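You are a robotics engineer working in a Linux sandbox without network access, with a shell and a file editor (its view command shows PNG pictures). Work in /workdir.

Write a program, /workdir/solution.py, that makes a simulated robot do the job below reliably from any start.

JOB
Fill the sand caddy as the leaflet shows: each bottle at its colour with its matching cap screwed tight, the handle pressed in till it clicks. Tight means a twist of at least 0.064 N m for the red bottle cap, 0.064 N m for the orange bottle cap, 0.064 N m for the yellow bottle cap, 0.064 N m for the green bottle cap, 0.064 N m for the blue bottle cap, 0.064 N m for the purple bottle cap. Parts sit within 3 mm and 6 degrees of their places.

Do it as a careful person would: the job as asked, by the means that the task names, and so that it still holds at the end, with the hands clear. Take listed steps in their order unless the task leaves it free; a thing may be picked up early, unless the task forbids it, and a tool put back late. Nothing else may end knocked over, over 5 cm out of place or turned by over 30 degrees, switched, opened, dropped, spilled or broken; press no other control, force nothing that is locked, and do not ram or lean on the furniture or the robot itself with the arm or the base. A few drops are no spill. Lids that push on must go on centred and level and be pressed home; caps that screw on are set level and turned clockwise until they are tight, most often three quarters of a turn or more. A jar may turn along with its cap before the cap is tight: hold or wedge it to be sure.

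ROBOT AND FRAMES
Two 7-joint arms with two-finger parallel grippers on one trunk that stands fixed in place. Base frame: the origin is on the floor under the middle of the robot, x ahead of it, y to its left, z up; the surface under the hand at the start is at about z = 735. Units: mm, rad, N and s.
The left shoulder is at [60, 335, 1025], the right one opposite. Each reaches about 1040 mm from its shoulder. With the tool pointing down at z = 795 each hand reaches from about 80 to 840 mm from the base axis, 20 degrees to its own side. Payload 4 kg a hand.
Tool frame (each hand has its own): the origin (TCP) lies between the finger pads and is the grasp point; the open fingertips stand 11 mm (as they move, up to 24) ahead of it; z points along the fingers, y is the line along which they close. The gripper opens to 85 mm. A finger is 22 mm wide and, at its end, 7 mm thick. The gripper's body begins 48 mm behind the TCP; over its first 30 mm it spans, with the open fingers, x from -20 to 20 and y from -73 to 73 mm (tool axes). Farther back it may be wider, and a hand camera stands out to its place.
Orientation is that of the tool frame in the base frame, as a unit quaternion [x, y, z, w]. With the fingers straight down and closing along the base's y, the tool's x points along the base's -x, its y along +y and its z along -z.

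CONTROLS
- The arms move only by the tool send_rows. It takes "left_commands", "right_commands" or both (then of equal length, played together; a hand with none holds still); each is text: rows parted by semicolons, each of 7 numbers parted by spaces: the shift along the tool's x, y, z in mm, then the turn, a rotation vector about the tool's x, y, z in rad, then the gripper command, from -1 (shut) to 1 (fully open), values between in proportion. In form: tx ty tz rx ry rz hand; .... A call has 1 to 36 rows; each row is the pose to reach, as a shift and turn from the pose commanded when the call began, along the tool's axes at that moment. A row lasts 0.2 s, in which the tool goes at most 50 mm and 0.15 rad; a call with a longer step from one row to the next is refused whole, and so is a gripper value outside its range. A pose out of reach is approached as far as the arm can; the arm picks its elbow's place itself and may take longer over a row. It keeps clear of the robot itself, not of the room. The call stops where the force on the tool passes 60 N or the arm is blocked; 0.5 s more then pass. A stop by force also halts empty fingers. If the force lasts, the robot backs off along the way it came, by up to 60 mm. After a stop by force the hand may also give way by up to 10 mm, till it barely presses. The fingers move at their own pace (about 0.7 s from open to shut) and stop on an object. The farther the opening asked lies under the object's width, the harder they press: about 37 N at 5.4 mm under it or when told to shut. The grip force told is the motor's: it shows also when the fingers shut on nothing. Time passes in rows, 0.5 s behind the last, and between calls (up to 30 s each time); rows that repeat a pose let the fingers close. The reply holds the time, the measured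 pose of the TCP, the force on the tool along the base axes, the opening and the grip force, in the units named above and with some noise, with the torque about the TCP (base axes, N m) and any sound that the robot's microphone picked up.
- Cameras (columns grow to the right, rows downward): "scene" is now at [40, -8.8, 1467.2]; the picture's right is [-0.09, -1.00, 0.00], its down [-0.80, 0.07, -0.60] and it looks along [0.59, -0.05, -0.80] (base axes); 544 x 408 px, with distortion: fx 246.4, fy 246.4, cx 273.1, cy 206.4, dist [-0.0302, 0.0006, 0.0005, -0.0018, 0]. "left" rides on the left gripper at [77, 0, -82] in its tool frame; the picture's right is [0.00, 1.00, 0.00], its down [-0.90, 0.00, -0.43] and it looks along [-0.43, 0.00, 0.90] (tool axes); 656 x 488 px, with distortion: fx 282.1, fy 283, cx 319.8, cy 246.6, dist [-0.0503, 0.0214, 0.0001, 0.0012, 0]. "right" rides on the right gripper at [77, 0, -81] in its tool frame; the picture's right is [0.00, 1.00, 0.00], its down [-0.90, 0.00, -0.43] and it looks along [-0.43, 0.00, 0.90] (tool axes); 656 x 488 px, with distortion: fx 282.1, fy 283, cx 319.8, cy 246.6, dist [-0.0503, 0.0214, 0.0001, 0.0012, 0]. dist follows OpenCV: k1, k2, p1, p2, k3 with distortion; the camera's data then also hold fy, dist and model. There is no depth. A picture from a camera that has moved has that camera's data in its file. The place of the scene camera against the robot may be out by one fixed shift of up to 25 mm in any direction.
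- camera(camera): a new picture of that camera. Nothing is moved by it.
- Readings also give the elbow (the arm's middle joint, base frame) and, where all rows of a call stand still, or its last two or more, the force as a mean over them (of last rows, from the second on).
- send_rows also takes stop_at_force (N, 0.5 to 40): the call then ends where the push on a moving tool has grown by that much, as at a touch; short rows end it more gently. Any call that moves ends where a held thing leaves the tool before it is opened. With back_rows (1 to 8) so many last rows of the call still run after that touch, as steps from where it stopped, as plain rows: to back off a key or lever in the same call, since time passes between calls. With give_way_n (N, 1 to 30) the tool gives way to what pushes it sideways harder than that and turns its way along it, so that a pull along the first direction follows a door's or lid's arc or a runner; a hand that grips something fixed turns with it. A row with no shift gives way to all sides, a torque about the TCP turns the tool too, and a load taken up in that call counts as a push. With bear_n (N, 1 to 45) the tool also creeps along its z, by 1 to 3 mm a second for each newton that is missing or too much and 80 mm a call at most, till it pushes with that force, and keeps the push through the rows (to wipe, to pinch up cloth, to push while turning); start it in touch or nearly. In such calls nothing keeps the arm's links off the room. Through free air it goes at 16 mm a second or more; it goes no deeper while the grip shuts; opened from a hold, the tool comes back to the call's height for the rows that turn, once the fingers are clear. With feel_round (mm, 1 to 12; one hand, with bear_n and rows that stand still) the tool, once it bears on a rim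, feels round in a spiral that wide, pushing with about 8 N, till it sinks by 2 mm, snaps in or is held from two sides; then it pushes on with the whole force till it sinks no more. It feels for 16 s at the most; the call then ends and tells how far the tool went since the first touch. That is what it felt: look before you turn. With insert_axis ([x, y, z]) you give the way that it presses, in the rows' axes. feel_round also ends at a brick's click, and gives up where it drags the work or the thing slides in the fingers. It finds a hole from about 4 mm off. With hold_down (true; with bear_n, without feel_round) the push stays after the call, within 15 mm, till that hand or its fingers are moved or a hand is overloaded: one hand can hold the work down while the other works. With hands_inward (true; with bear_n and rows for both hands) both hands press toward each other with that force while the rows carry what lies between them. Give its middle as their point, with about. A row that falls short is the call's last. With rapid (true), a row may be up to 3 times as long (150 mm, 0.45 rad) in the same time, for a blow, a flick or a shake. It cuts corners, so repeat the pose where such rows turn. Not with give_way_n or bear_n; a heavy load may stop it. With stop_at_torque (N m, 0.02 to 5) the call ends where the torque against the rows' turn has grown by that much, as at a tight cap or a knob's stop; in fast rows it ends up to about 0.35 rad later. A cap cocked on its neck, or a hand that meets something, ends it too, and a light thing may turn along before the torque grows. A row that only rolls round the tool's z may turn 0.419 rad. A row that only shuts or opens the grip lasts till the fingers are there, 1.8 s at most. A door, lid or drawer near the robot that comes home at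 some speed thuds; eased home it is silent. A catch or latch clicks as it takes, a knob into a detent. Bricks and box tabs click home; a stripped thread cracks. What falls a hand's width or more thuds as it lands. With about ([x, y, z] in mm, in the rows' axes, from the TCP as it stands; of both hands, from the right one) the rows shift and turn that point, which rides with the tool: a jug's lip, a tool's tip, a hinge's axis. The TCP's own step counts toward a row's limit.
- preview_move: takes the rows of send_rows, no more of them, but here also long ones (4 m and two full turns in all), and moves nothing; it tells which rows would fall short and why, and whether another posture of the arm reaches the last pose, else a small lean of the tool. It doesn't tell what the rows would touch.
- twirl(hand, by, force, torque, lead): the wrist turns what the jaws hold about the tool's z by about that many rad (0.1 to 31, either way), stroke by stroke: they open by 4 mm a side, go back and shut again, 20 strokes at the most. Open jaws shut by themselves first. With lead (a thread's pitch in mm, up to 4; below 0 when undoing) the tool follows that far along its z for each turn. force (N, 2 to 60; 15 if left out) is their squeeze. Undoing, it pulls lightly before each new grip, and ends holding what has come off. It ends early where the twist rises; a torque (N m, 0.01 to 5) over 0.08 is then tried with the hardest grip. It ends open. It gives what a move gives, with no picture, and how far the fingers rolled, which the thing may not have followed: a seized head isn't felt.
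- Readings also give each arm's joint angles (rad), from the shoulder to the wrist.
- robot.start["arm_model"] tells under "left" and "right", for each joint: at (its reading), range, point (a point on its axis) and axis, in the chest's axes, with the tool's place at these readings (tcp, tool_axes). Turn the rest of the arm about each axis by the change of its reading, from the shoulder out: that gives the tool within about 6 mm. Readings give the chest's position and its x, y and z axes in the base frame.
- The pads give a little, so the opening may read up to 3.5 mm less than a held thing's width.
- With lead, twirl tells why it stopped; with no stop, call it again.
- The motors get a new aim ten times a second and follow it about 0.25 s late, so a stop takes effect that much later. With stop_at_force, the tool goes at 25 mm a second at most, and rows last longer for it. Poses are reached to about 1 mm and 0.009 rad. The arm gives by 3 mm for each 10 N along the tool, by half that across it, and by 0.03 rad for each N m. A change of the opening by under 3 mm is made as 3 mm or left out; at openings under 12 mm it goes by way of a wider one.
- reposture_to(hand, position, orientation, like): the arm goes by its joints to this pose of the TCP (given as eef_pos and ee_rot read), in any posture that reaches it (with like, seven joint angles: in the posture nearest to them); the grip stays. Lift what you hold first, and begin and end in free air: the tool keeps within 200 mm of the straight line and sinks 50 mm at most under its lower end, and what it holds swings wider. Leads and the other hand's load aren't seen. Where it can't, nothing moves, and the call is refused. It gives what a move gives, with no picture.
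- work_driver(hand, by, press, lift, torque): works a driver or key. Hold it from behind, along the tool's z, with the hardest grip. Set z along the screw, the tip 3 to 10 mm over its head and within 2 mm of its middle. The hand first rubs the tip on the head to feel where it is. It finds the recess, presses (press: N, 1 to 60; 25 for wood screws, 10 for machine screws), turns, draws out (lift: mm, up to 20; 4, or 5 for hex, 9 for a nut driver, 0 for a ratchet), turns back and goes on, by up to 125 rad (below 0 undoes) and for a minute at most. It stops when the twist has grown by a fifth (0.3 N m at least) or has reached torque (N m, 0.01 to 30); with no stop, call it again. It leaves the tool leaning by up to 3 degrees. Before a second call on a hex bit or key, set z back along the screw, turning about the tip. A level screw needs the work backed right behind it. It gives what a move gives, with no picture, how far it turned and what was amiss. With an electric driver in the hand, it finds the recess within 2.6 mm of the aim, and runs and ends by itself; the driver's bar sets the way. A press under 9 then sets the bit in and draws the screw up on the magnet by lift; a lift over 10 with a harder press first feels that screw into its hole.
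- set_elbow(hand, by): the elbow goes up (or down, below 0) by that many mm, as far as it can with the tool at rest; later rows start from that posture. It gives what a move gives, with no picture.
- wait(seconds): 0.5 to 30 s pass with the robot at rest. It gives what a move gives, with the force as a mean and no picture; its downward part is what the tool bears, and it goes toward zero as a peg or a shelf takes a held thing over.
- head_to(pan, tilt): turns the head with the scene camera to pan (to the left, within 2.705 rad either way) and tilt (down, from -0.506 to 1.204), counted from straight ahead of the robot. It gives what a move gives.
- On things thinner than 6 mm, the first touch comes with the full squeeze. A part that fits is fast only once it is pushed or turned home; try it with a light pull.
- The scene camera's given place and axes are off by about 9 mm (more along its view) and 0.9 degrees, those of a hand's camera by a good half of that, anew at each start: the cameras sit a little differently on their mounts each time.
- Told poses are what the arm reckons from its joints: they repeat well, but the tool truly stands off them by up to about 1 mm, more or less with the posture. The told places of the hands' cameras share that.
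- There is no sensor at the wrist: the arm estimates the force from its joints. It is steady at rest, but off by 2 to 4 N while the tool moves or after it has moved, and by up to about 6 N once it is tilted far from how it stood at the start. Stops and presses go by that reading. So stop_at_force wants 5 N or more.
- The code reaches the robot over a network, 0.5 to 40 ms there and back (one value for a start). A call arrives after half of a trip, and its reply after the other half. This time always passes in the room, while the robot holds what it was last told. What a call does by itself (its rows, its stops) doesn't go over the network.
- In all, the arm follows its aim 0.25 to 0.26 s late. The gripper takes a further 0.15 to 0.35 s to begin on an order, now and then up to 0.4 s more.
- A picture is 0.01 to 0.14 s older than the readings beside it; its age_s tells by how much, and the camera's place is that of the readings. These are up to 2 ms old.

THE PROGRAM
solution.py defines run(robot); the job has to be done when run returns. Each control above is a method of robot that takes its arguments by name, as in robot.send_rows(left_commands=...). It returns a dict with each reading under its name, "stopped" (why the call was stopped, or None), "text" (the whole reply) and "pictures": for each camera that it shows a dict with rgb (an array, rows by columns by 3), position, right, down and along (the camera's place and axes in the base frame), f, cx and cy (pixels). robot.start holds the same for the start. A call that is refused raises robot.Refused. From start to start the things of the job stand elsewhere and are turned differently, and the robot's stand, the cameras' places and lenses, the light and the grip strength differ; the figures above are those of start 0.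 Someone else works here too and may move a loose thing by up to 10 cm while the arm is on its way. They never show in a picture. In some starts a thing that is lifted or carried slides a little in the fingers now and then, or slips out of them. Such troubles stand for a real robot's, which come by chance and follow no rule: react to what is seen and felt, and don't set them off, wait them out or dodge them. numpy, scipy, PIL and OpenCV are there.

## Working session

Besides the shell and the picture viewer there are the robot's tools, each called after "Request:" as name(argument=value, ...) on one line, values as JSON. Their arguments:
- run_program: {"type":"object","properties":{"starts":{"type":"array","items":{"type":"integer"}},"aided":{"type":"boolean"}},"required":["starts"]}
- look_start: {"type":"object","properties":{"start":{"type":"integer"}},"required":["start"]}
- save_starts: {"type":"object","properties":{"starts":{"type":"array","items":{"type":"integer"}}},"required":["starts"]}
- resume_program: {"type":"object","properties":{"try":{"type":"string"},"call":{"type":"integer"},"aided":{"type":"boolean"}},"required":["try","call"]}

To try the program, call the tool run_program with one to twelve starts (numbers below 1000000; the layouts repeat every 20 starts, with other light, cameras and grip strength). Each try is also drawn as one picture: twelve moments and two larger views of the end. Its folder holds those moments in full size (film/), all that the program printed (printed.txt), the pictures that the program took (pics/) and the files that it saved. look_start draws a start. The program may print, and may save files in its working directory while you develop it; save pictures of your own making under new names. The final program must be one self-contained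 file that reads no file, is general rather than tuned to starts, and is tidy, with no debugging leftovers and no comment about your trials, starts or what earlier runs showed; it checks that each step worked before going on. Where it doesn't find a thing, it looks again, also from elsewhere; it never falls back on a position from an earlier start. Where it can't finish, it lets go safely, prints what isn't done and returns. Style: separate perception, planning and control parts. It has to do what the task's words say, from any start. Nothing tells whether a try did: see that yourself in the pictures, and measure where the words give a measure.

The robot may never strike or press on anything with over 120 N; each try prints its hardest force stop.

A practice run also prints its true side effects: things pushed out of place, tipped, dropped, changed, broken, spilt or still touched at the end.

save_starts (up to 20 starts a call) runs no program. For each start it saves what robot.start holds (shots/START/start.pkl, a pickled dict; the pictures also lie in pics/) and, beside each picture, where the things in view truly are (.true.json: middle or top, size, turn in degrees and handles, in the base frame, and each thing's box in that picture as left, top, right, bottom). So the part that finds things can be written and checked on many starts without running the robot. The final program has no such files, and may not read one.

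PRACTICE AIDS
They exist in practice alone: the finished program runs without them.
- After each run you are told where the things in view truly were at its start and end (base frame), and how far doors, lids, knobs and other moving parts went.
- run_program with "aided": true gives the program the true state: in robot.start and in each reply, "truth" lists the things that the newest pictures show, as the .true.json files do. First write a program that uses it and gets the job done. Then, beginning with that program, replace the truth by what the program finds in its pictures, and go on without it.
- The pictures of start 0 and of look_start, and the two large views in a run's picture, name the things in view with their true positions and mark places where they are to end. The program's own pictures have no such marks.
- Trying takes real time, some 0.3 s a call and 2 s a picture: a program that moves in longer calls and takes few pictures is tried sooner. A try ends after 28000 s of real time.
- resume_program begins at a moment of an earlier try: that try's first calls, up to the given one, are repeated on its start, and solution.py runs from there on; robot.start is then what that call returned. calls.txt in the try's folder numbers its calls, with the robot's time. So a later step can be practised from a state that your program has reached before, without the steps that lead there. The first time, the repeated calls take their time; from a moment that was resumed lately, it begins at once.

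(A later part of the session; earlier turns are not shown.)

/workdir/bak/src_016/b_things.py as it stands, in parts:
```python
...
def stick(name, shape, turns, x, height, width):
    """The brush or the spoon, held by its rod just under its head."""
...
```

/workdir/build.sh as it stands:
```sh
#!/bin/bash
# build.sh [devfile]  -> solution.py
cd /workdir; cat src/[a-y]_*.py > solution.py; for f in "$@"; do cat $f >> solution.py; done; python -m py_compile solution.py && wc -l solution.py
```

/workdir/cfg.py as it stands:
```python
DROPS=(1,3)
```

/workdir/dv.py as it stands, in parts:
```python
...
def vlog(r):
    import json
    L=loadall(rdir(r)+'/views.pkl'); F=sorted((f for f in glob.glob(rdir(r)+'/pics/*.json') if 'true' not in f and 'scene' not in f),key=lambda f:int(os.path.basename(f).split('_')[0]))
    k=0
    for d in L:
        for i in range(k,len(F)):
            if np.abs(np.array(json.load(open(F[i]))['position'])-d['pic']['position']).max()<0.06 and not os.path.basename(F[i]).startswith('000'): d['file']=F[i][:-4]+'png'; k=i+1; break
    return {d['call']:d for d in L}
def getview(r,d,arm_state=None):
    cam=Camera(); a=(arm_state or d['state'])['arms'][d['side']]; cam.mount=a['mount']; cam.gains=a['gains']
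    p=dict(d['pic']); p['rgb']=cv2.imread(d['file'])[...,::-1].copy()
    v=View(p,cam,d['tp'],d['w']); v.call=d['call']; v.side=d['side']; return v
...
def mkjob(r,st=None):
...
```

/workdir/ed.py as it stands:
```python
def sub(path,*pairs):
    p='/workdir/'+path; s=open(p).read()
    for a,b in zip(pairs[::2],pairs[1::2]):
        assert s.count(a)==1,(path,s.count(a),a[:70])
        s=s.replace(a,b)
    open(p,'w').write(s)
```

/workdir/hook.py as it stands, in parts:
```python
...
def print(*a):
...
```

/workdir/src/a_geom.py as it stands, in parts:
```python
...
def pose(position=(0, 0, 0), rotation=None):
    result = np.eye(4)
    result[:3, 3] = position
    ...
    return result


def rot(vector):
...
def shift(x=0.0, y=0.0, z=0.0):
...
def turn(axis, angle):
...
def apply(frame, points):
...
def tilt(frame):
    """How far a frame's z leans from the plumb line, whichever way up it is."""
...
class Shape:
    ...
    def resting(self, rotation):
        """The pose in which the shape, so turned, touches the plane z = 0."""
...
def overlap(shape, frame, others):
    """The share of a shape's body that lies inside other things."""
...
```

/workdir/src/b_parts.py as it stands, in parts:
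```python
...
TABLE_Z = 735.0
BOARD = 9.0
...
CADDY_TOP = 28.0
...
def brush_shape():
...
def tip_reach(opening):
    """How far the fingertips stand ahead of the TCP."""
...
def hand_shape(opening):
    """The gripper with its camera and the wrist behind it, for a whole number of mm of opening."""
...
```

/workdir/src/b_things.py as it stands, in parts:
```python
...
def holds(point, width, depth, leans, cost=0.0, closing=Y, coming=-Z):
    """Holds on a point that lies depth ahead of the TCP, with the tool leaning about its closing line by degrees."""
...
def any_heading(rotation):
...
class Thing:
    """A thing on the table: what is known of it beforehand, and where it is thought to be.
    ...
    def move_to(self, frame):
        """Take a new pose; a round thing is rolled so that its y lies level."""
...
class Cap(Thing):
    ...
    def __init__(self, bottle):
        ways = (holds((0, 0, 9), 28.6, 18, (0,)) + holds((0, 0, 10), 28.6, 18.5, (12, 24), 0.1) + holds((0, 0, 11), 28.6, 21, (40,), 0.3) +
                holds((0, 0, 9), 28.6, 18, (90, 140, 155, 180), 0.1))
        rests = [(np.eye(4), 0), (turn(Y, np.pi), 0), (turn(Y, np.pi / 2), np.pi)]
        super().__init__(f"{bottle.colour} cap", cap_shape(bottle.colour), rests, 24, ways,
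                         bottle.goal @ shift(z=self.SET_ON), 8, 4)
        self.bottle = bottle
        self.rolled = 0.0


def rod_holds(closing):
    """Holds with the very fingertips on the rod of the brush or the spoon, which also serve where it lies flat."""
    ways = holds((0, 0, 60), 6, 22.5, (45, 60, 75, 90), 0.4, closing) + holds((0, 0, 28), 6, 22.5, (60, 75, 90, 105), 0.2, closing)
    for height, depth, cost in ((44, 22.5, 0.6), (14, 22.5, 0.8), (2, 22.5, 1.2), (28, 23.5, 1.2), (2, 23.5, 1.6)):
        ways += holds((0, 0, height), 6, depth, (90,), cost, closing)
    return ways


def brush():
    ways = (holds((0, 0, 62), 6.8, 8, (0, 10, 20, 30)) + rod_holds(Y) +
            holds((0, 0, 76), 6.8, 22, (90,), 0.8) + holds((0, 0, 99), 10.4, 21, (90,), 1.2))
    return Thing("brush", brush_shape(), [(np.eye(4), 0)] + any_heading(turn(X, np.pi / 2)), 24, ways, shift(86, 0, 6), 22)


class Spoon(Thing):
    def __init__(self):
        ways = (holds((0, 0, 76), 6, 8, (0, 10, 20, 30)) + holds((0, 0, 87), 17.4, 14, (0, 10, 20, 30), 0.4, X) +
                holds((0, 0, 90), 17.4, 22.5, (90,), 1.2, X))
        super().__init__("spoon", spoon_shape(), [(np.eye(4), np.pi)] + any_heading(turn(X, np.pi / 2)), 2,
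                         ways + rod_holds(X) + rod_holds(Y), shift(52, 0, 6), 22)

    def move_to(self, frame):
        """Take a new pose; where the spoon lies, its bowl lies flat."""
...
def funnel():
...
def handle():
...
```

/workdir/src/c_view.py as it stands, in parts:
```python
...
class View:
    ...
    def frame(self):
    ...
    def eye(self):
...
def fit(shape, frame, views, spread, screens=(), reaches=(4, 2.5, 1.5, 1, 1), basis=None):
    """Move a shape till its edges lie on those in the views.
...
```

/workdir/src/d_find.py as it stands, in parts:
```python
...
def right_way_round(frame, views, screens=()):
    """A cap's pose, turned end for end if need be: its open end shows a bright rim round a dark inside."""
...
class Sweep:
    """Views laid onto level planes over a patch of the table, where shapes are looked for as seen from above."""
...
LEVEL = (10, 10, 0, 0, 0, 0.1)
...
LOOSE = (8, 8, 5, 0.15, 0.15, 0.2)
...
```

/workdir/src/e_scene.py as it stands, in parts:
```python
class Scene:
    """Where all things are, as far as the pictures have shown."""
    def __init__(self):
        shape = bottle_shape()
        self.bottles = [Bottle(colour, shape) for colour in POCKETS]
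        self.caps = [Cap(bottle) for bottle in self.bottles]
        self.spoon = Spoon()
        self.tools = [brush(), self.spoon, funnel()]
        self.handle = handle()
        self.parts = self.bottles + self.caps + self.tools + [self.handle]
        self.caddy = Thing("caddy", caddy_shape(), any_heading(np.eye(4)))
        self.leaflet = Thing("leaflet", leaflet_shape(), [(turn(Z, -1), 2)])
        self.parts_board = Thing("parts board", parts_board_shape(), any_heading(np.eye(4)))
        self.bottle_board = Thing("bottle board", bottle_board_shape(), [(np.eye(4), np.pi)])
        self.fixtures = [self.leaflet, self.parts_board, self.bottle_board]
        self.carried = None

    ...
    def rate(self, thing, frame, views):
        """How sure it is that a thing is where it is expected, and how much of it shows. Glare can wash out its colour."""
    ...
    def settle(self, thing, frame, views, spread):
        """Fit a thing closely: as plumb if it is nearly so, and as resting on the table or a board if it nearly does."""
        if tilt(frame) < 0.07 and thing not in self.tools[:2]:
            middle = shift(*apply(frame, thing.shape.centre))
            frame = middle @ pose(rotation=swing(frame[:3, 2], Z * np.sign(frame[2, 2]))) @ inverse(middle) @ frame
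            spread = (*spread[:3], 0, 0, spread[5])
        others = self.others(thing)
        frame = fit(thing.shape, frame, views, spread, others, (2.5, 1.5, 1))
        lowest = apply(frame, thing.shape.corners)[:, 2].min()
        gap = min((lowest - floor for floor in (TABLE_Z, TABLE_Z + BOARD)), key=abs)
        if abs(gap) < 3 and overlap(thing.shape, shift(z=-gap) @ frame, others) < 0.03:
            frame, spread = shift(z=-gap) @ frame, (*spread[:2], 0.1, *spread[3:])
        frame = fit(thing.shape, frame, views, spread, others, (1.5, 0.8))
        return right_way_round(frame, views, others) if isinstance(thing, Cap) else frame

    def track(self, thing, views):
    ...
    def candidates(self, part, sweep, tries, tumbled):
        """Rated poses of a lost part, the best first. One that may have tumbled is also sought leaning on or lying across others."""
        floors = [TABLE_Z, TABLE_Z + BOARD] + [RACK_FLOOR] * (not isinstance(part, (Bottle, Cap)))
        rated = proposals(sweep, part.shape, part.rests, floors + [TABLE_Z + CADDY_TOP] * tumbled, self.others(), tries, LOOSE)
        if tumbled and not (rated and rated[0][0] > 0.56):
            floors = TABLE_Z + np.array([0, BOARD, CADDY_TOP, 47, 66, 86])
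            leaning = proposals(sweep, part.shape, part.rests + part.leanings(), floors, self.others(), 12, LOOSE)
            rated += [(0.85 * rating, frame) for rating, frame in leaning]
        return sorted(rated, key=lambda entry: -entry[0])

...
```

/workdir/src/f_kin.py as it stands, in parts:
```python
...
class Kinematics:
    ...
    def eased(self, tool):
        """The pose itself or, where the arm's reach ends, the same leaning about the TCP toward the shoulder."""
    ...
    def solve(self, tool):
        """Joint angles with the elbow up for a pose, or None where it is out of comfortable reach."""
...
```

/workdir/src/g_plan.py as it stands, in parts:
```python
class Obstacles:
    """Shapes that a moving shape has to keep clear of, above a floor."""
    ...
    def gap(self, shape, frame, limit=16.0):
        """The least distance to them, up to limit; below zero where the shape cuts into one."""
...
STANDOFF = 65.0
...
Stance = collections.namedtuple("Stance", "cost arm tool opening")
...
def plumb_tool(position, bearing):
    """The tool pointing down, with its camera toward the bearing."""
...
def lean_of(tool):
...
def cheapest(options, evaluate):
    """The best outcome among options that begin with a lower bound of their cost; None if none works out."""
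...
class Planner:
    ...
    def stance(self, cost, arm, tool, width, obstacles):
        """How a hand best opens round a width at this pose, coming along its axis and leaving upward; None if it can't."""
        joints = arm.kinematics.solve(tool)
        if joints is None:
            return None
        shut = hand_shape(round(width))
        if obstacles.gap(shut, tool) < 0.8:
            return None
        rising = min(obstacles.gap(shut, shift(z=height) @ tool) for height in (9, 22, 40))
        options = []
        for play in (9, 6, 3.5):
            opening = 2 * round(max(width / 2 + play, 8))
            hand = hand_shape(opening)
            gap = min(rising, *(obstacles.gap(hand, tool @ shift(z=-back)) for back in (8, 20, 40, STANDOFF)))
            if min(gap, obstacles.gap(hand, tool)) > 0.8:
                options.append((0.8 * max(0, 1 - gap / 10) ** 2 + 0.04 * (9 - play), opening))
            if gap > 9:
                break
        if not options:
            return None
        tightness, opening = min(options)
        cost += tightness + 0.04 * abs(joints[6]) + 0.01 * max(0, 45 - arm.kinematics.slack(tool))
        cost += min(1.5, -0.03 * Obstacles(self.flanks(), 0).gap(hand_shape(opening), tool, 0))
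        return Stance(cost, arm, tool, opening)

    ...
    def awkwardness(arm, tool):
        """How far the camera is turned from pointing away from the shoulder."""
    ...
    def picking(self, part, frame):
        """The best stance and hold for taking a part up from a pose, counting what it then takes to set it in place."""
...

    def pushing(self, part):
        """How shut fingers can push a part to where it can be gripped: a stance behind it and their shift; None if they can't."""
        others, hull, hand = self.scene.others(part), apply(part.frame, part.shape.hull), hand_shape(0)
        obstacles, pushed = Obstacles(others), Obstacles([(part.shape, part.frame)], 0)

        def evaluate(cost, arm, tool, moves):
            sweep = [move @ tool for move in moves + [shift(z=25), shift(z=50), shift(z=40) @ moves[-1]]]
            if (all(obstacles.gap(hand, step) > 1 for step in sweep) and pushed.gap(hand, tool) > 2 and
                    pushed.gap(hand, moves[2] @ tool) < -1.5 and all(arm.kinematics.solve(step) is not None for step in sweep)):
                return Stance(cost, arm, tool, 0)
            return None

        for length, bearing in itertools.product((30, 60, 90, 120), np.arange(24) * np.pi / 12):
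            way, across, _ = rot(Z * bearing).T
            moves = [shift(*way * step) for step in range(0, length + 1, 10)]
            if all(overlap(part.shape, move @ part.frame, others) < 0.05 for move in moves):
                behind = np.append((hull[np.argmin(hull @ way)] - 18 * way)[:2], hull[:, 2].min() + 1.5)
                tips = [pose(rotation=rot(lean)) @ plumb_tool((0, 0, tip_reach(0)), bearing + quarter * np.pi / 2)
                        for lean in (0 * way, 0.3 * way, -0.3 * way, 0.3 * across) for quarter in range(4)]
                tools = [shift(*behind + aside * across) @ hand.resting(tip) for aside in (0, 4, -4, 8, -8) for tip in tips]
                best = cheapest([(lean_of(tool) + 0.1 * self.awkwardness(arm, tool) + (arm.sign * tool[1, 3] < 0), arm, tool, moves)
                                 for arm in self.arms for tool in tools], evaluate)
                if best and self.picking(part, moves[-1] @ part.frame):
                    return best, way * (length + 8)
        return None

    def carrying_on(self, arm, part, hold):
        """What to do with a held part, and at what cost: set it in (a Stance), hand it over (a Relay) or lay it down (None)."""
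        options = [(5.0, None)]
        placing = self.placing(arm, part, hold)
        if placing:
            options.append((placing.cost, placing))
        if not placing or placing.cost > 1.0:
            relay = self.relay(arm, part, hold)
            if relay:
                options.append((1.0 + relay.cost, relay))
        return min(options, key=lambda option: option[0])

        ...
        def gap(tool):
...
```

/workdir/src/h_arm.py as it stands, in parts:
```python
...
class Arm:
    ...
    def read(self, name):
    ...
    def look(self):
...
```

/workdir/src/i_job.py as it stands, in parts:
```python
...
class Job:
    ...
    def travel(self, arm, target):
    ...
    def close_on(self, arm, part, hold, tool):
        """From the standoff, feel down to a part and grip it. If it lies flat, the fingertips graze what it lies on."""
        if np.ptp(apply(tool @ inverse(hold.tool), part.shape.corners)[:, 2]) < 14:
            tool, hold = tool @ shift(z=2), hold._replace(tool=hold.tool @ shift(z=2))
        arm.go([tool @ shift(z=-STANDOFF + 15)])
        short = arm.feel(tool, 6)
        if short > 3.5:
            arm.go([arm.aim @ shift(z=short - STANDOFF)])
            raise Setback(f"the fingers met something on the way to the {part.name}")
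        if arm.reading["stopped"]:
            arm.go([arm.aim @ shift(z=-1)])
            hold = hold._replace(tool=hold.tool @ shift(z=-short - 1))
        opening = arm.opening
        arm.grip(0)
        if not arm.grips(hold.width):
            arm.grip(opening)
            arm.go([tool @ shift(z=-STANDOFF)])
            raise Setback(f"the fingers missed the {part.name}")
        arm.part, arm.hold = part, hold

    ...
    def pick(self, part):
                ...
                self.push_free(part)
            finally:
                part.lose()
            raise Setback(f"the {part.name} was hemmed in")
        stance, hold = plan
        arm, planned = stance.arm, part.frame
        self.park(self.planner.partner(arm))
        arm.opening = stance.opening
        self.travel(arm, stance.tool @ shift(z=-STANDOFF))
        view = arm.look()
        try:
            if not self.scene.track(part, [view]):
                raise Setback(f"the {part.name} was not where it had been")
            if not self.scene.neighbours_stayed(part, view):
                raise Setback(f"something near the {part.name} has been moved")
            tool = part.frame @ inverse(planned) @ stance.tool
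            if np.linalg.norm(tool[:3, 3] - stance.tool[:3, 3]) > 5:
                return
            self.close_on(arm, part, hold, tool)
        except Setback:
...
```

```bash
cd /workdir; cat > q2.py <<'E'
exec(open('dv.py').read())
r='020_start123'; L=vlog(r)
for c in (461,510):
  ks=[k for k in L if k<=c][-5:]
  j=mkjob(r,L[ks[-1]]['state']); V=[getview(r,L[k]) for k in ks]; p=j.by['spoon']
  R=j.scene.candidates(p,Sweep(V,p.last_place[:2],(200,190)),8,True); print([(round(float(a),2),apply(F,[(0,0,0),(0,0,100)]).ravel().round().tolist()) for a,F in R[:2]])
  p.move_to(j.scene.settle(p,R[0][1],V,LOOSE)); pl=j.planner.picking(p,p.frame)
  print(apply(p.frame,[(0,0,0),(0,0,100)]).ravel(), pl and pl[0].cost)
print(L[ks[-1]]['truth']['pink sand spoon']['centre'], j.scene.parts_board.frame[:3,3], [(t.name,apply(t.frame,t.shape.centre).round()) for t in j.scene.parts if t.frame is not None and not t.placed])
E
OMP_NUM_THREADS=1 python q2.py
```

```text
[(0.53, [755.0, -347.0, 732.0, 656.0, -343.0, 749.0]), (0.47, [755.0, -340.0, 754.0, 656.0, -344.0, 748.0])]
[ 753.96 -348.76  727.95  656.45 -343.37  749.45] None
[(0.49, [756.0, -344.0, 738.0, 656.0, -343.0, 749.0]), (0.46, [756.0, -339.0, 751.0, 656.0, -343.0, 748.0])]
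[ 754.53 -346.3   730.1   656.41 -342.76  749.07] None
[704.0, -343.0, 747.0] [ 694.37 -369.44  735.  ] [('spoon', array([ 705., -345.,  740.])), ('funnel', array([ 671., -273.,  753.])), ('handle', array([ 769., -442.,  814.]))]
```

```bash
cd /workdir; cat > e1.py <<'E'
from ed import sub
sub('src/g_plan.py',
'''        if joints is None:
            return None
        shut =''','''        if joints is None or arm.kinematics.solve(arm.kinematics.eased(tool @ shift(z=-STANDOFF))) is None:
            return None
        shut =''')
s=open('src/g_plan.py').read()
a=s.index('    def pushing(self, part):'); b=s.index('    def carrying_on(')
s=s[:a]+'''    def behind(self, part, bearing, moves):
        """The best stance for shut fingers that are to push a part toward a bearing, through these moves."""
        hull, hand = apply(part.frame, part.shape.hull), hand_shape(0)
        obstacles, pushed = Obstacles(self.scene.others(part)), Obstacles([(part.shape, part.frame)], 0)
        way, across, _ = rot(Z * bearing).T
        spot = np.append((hull[np.argmin(hull @ way)] - 18 * way)[:2], hull[:, 2].min() + 1.5)
        tips = [pose(rotation=rot(lean)) @ plumb_tool((0, 0, tip_reach(0)), bearing + quarter * np.pi / 2)
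                for lean in (0 * way, 0.3 * way, -0.3 * way, 0.3 * across) for quarter in range(4)]
        tools = [shift(*spot + aside * across) @ hand.resting(tip) for aside in (0, 4, -4, 8, -8) for tip in tips]

        def evaluate(cost, arm, tool):
            sweep = [move @ tool for move in moves + [shift(z=25), shift(z=STANDOFF), shift(z=40) @ moves[-1]]]
            if (all(obstacles.gap(hand, step) > 1 for step in sweep) and pushed.gap(hand, tool) > 2 and
                    pushed.gap(hand, moves[2] @ tool) < -1.5 and all(arm.kinematics.solve(step) is not None for step in sweep)):
                return Stance(cost, arm, tool, 0)
            return None

        return cheapest([(lean_of(tool) + 0.1 * self.awkwardness(arm, tool) + (arm.sign * tool[1, 3] < 0), arm, tool)
                         for arm in self.arms for tool in tools], evaluate)

    def pushing(self, part):
        """How to push a part to where it can best be gripped: a stance and the shift from there; None if there is no way."""
        others = self.scene.others(part)

        def evaluate(cost, length, bearing):
            way = rot(Z * bearing)[:, 0]
            moves = [shift(*way * step) for step in range(0, length + 1, 10)]
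            if any(overlap(part.shape, move @ part.frame, others) > 0.05 for move in moves):
                return None
            stance = self.behind(part, bearing, moves)
            picking = stance and self.picking(part, moves[-1] @ part.frame)
            return picking and (cost + picking[0].cost, stance, way * (length + 8))

        best = cheapest([(length / 300, length, k * np.pi / 12) for length in (40, 80, 120) for k in range(24)], evaluate)
        return best and best[1:]

'''+s[b:]
open('src/g_plan.py','w').write(s)
sub('src/i_job.py',
'''            tool, hold = tool @ shift(z=2), hold._replace(tool=hold.tool @ shift(z=2))''',
'''            tool, hold = tool @ shift(z=3), hold._replace(tool=hold.tool @ shift(z=3))''',
'''        self.travel(arm, stance.tool @ shift(z=-STANDOFF))
        view = arm.look()
        try:
''','''        try:
            self.travel(arm, stance.tool @ shift(z=-STANDOFF))
            view = arm.look()
''')
sub('src/b_things.py',
'''    ways = holds((0, 0, 60), 6, 22.5, (45, 60, 75, 90), 0.4, closing) + holds((0, 0, 28), 6, 22.5, (60, 75, 90, 105), 0.2, closing)
    for height, depth, cost in ((44, 22.5, 0.6), (14, 22.5, 0.8), (2, 22.5, 1.2), (28, 23.5, 1.2), (2, 23.5, 1.6)):
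        ways += holds((0, 0, height), 6, depth, (90,), cost, closing)
''','''    ways = holds((0, 0, 60), 6, 21, (45, 60, 75), 0.4, closing) + holds((0, 0, 28), 6, 21, (60, 75, 105), 0.2, closing)
    for height, cost in ((60, 0.4), (44, 0.5), (28, 0.2), (14, 0.8), (2, 1.2)):
        ways += holds((0, 0, height), 6, 23.4, (90,), cost, closing)
''',
'''holds((0, 0, 76), 6.8, 22, (90,), 0.8) + holds((0, 0, 99), 10.4, 21, (90,), 1.2))
    return Thing("brush", brush_shape(), [(np.eye(4), 0)] + any_heading(turn(X, np.pi / 2)),''',
'''holds((0, 0, 76), 6.8, 22, (90,), 0.8) + holds((0, 0, 99), 10.4, 21.5, (90,), 1.2))
    return Thing("brush", brush_shape(), [(np.eye(4), 0)] + any_heading(turn(X, 1.546)),''',
'''17.4, 22.5, (90,), 1.2, X))''','''17.4, 23.4, (90,), 1.2, X))''',
'''                holds((0, 0, 9), 28.6, 18, (90, 140, 155, 180), 0.1))''','''                holds((0, 0, 9), 28.6, 18, (90, 140, 155, 180), 0.1) + holds((0, 0, 9), 18, 16, (0,), 1.0, Z, -X))''')
sub('src/e_scene.py',
'''        self.tools = [brush(), self.spoon, funnel()]
''','''        self.sticks = [brush(), self.spoon]
        self.tools = self.sticks + [funnel()]
''',
'''thing not in self.tools[:2]:''','''thing not in self.sticks:''',
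'''        return right_way_round(frame, views, others) if isinstance(thing, Cap) else frame
''','''        if thing in self.sticks and tilt(frame) > 1.2:
            return self.laid_flat(thing, frame, views)
        return right_way_round(frame, views, others) if isinstance(thing, Cap) else frame

    def laid_flat(self, stick, frame, views):
        """A stick's pose, changed to lying flat on the table, a board or the caddy unless the views speak against that."""
        lying, others = stick.rests[-1][0], self.others(stick)
        rest = stick.shape.resting(turn(Z, np.arctan2(*frame[1::-1, 2]) - np.arctan2(*lying[1::-1, 2])) @ lying)
        offset = apply(frame, stick.shape.centre) - apply(rest, stick.shape.centre)
        rated = [(0.8 * self.rate(stick, frame, views)[0], frame)]
        for floor in TABLE_Z + np.array([0, BOARD, CADDY_TOP]):
            if abs(floor - offset[2]) < 12:
                flat = fit(stick.shape, shift(*offset[:2], floor) @ rest, views, LEVEL, others)
                if overlap(stick.shape, flat, others) < 0.05:
                    rated.append((self.rate(stick, flat, views)[0], flat))
        return max(rated, key=lambda entry: entry[0])[1]
''',
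'''rated[0][0] > 0.56):
            floors''','''rated[0][0] > 0.5):
            floors''')
E
python e1.py; cat > q2.py <<'E'
exec(open('dv.py').read())
for r,name,tn,cs in [('020_start123','spoon','pink sand spoon',(448,461,510)),('020_start126','brush','teal sand brush',(403,442,466)),('020_start128','orange cap','orange bottle cap',(190,226)),('020_start125','spoon','pink sand spoon',(429,448)),('020_start131','yellow cap','yellow bottle cap',(209,))]:
  L=vlog(r)
  for c in cs:
    ks=[k for k in L if k<=c and L[k]['stack'][-1]=='survey'][-5:]
    j=mkjob(r,L[ks[-1]]['state']); V=[getview(r,L[k]) for k in ks]; p=j.by[name]
    R=j.scene.candidates(p,Sweep(V,p.last_place[:2],(200,190)),8,False)
    p.move_to(j.scene.settle(p,R[0][1],V,LOOSE)); t=time.time(); pl=j.planner.picking(p,p.frame); pu=None if pl else j.planner.pushing(p)
    print(r[-3:],c,'%.2f'%R[0][0],(apply(p.frame,p.shape.centre)-L[ks[-1]]['truth'][tn]['centre']).round(1),'tilt%.0f'%np.degrees(tilt(p.frame)), pl and 'pick %.1f w%.0f lean%.0f'%(pl[0].cost,pl[1].width,np.degrees(lean_of(pl[0].tool))), pu and pu[1].round(),'%.0fs'%(time.time()-t))
E
OMP_NUM_THREADS=1 python q2.py
```

```text
123 448 0.51 [0.4 1.3 0.1] tilt90 pick 0.2 w6 lean0 None 1s
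123 461 0.53 [ 0.7 -3.  -8.2] tilt78 None None 0s
123 510 0.49 [ 0.9 -1.3  0.1] tilt90 pick 0.2 w6 lean0 None 0s
126 403 0.47 [ 0.3  0.4 -0.6] tilt89 None [-88.   0.   0.] 13s
126 442 0.52 [0.8 0.3 0.4] tilt89 None [85. 23.  0.] 42s
126 466 0.53 [0.6 0.5 0.4] tilt89 pick 1.3 w7 lean1 None 3s
128 190 0.80 [0.3 0.1 0.5] tilt89 None [ 0. 48.  0.] 27s
128 226 0.75 [ 0.4 -0.4  0.5] tilt89 pick 1.7 w18 lean1 None 0s
125 429 0.53 [-0.4  0.6  0.1] tilt90 None [-42.  24.   0.] 10s
125 448 0.51 [-0.7  0.5  0.1] tilt90 pick 1.8 w17 lean0 None 0s
131 209 0.77 [ 0.4 -0.9 -0.6] tilt90 pick 0.2 w29 lean0 None 1s
```

```bash
cd /workdir; cat > e1.py <<'E'
from ed import sub
sub('src/e_scene.py',
'''        rated = [(0.8 * self.rate(stick, frame, views)[0], frame)]
        for floor in TABLE_Z + np.array([0, BOARD, CADDY_TOP]):
            if abs(floor - offset[2]) < 12:
                flat = fit(stick.shape, shift(*offset[:2], floor) @ rest, views, LEVEL, others)
                if overlap(stick.shape, flat, others) < 0.05:
                    rated.append((self.rate(stick, flat, views)[0], flat))
        return max(rated, key=lambda entry: entry[0])[1]
''','''        options = [(0.8, frame)] + [(1.0, fit(stick.shape, shift(*offset[:2], floor) @ rest, views, LEVEL, others, (7, 4, 2.5, 1.5, 1)))
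                                    for floor in TABLE_Z + np.array([0, BOARD, CADDY_TOP]) if abs(floor - offset[2]) < 14]
        return max(options, key=lambda option: option[0] * self.rate(stick, option[1], views)[0] -
                   overlap(stick.shape, option[1], others))[1]
''')
E
python e1.py; sed -i "s/^for r,name,tn,cs in .*/for r,name,tn,cs in [('020_start123','spoon','pink sand spoon',(448,461,497,510))]:/" q2.py; OMP_NUM_THREADS=1 python q2.py; grep -h -B5 "fingers missed the" runs/020_start12[08]/log.txt | sed -E 's/^\[ *([0-9]+) +[0-9.]+\] +/\1 /; s/ +/ /g' | grep -E "track|feel|touch|close_on" | cut -c1-120; cp -r src bak/src_020; ./build.sh hook.py
```

```text
123 448 0.51 [0.7 0.9 0.1] tilt90 pick 0.2 w6 lean0 None 1s
123 461 0.53 [ 1.  -1.7  0.1] tilt90 pick 0.2 w6 lean0 None 0s
123 497 0.47 [ 0.9 -1.3  0.1] tilt90 pick 0.2 w6 lean0 None 0s
123 510 0.49 [ 0.8 -1.1  0.1] tilt90 pick 0.2 w6 lean0 None 0s
351 track -> brush True [664. -96.3 743.4] t93.6 h-90 err[-1. -0.3 3.4] t89 h-177
351 close_on right brush <hold [22.5 0. 28. ] lean90 w6> [ 664.1 -118.9 767.4]
353 feel -> short 0.5 f [-1.1 -0.3 -1.2]
493 track -> spoon True [ 584.8 -127.3 738.5] t90.9 h-75 err[ 0.8 -0.3 0.5] t90 h-75
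493 close_on right spoon <hold [ 0. 22.5 90. ] lean90 w17> [ 546.3 -137.7 760.3]
495 feel -> short 0.8 f [0.1 0. 1.2]
2314 solution.py
```

```bash
cd /workdir; python - <<'E'
s=open('src/a_geom.py').read()
s='''"""Fills the sand caddy as its leaflet shows: bottles and caps, brush, spoon, funnel and handle.

Perception fits models of the kit's parts to the hand cameras' pictures and keeps their poses in a Scene.
Planning chooses holds, hand-overs, viewpoints and routes that keep clear of that scene.
Control moves the arms, checks each step by eye and by touch, and tries again after a setback.
"""

'''+s
open('src/a_geom.py','w').write(s)
E
: > cfg.py; ./build.sh hook.py
```

```text
2321 solution.py
```

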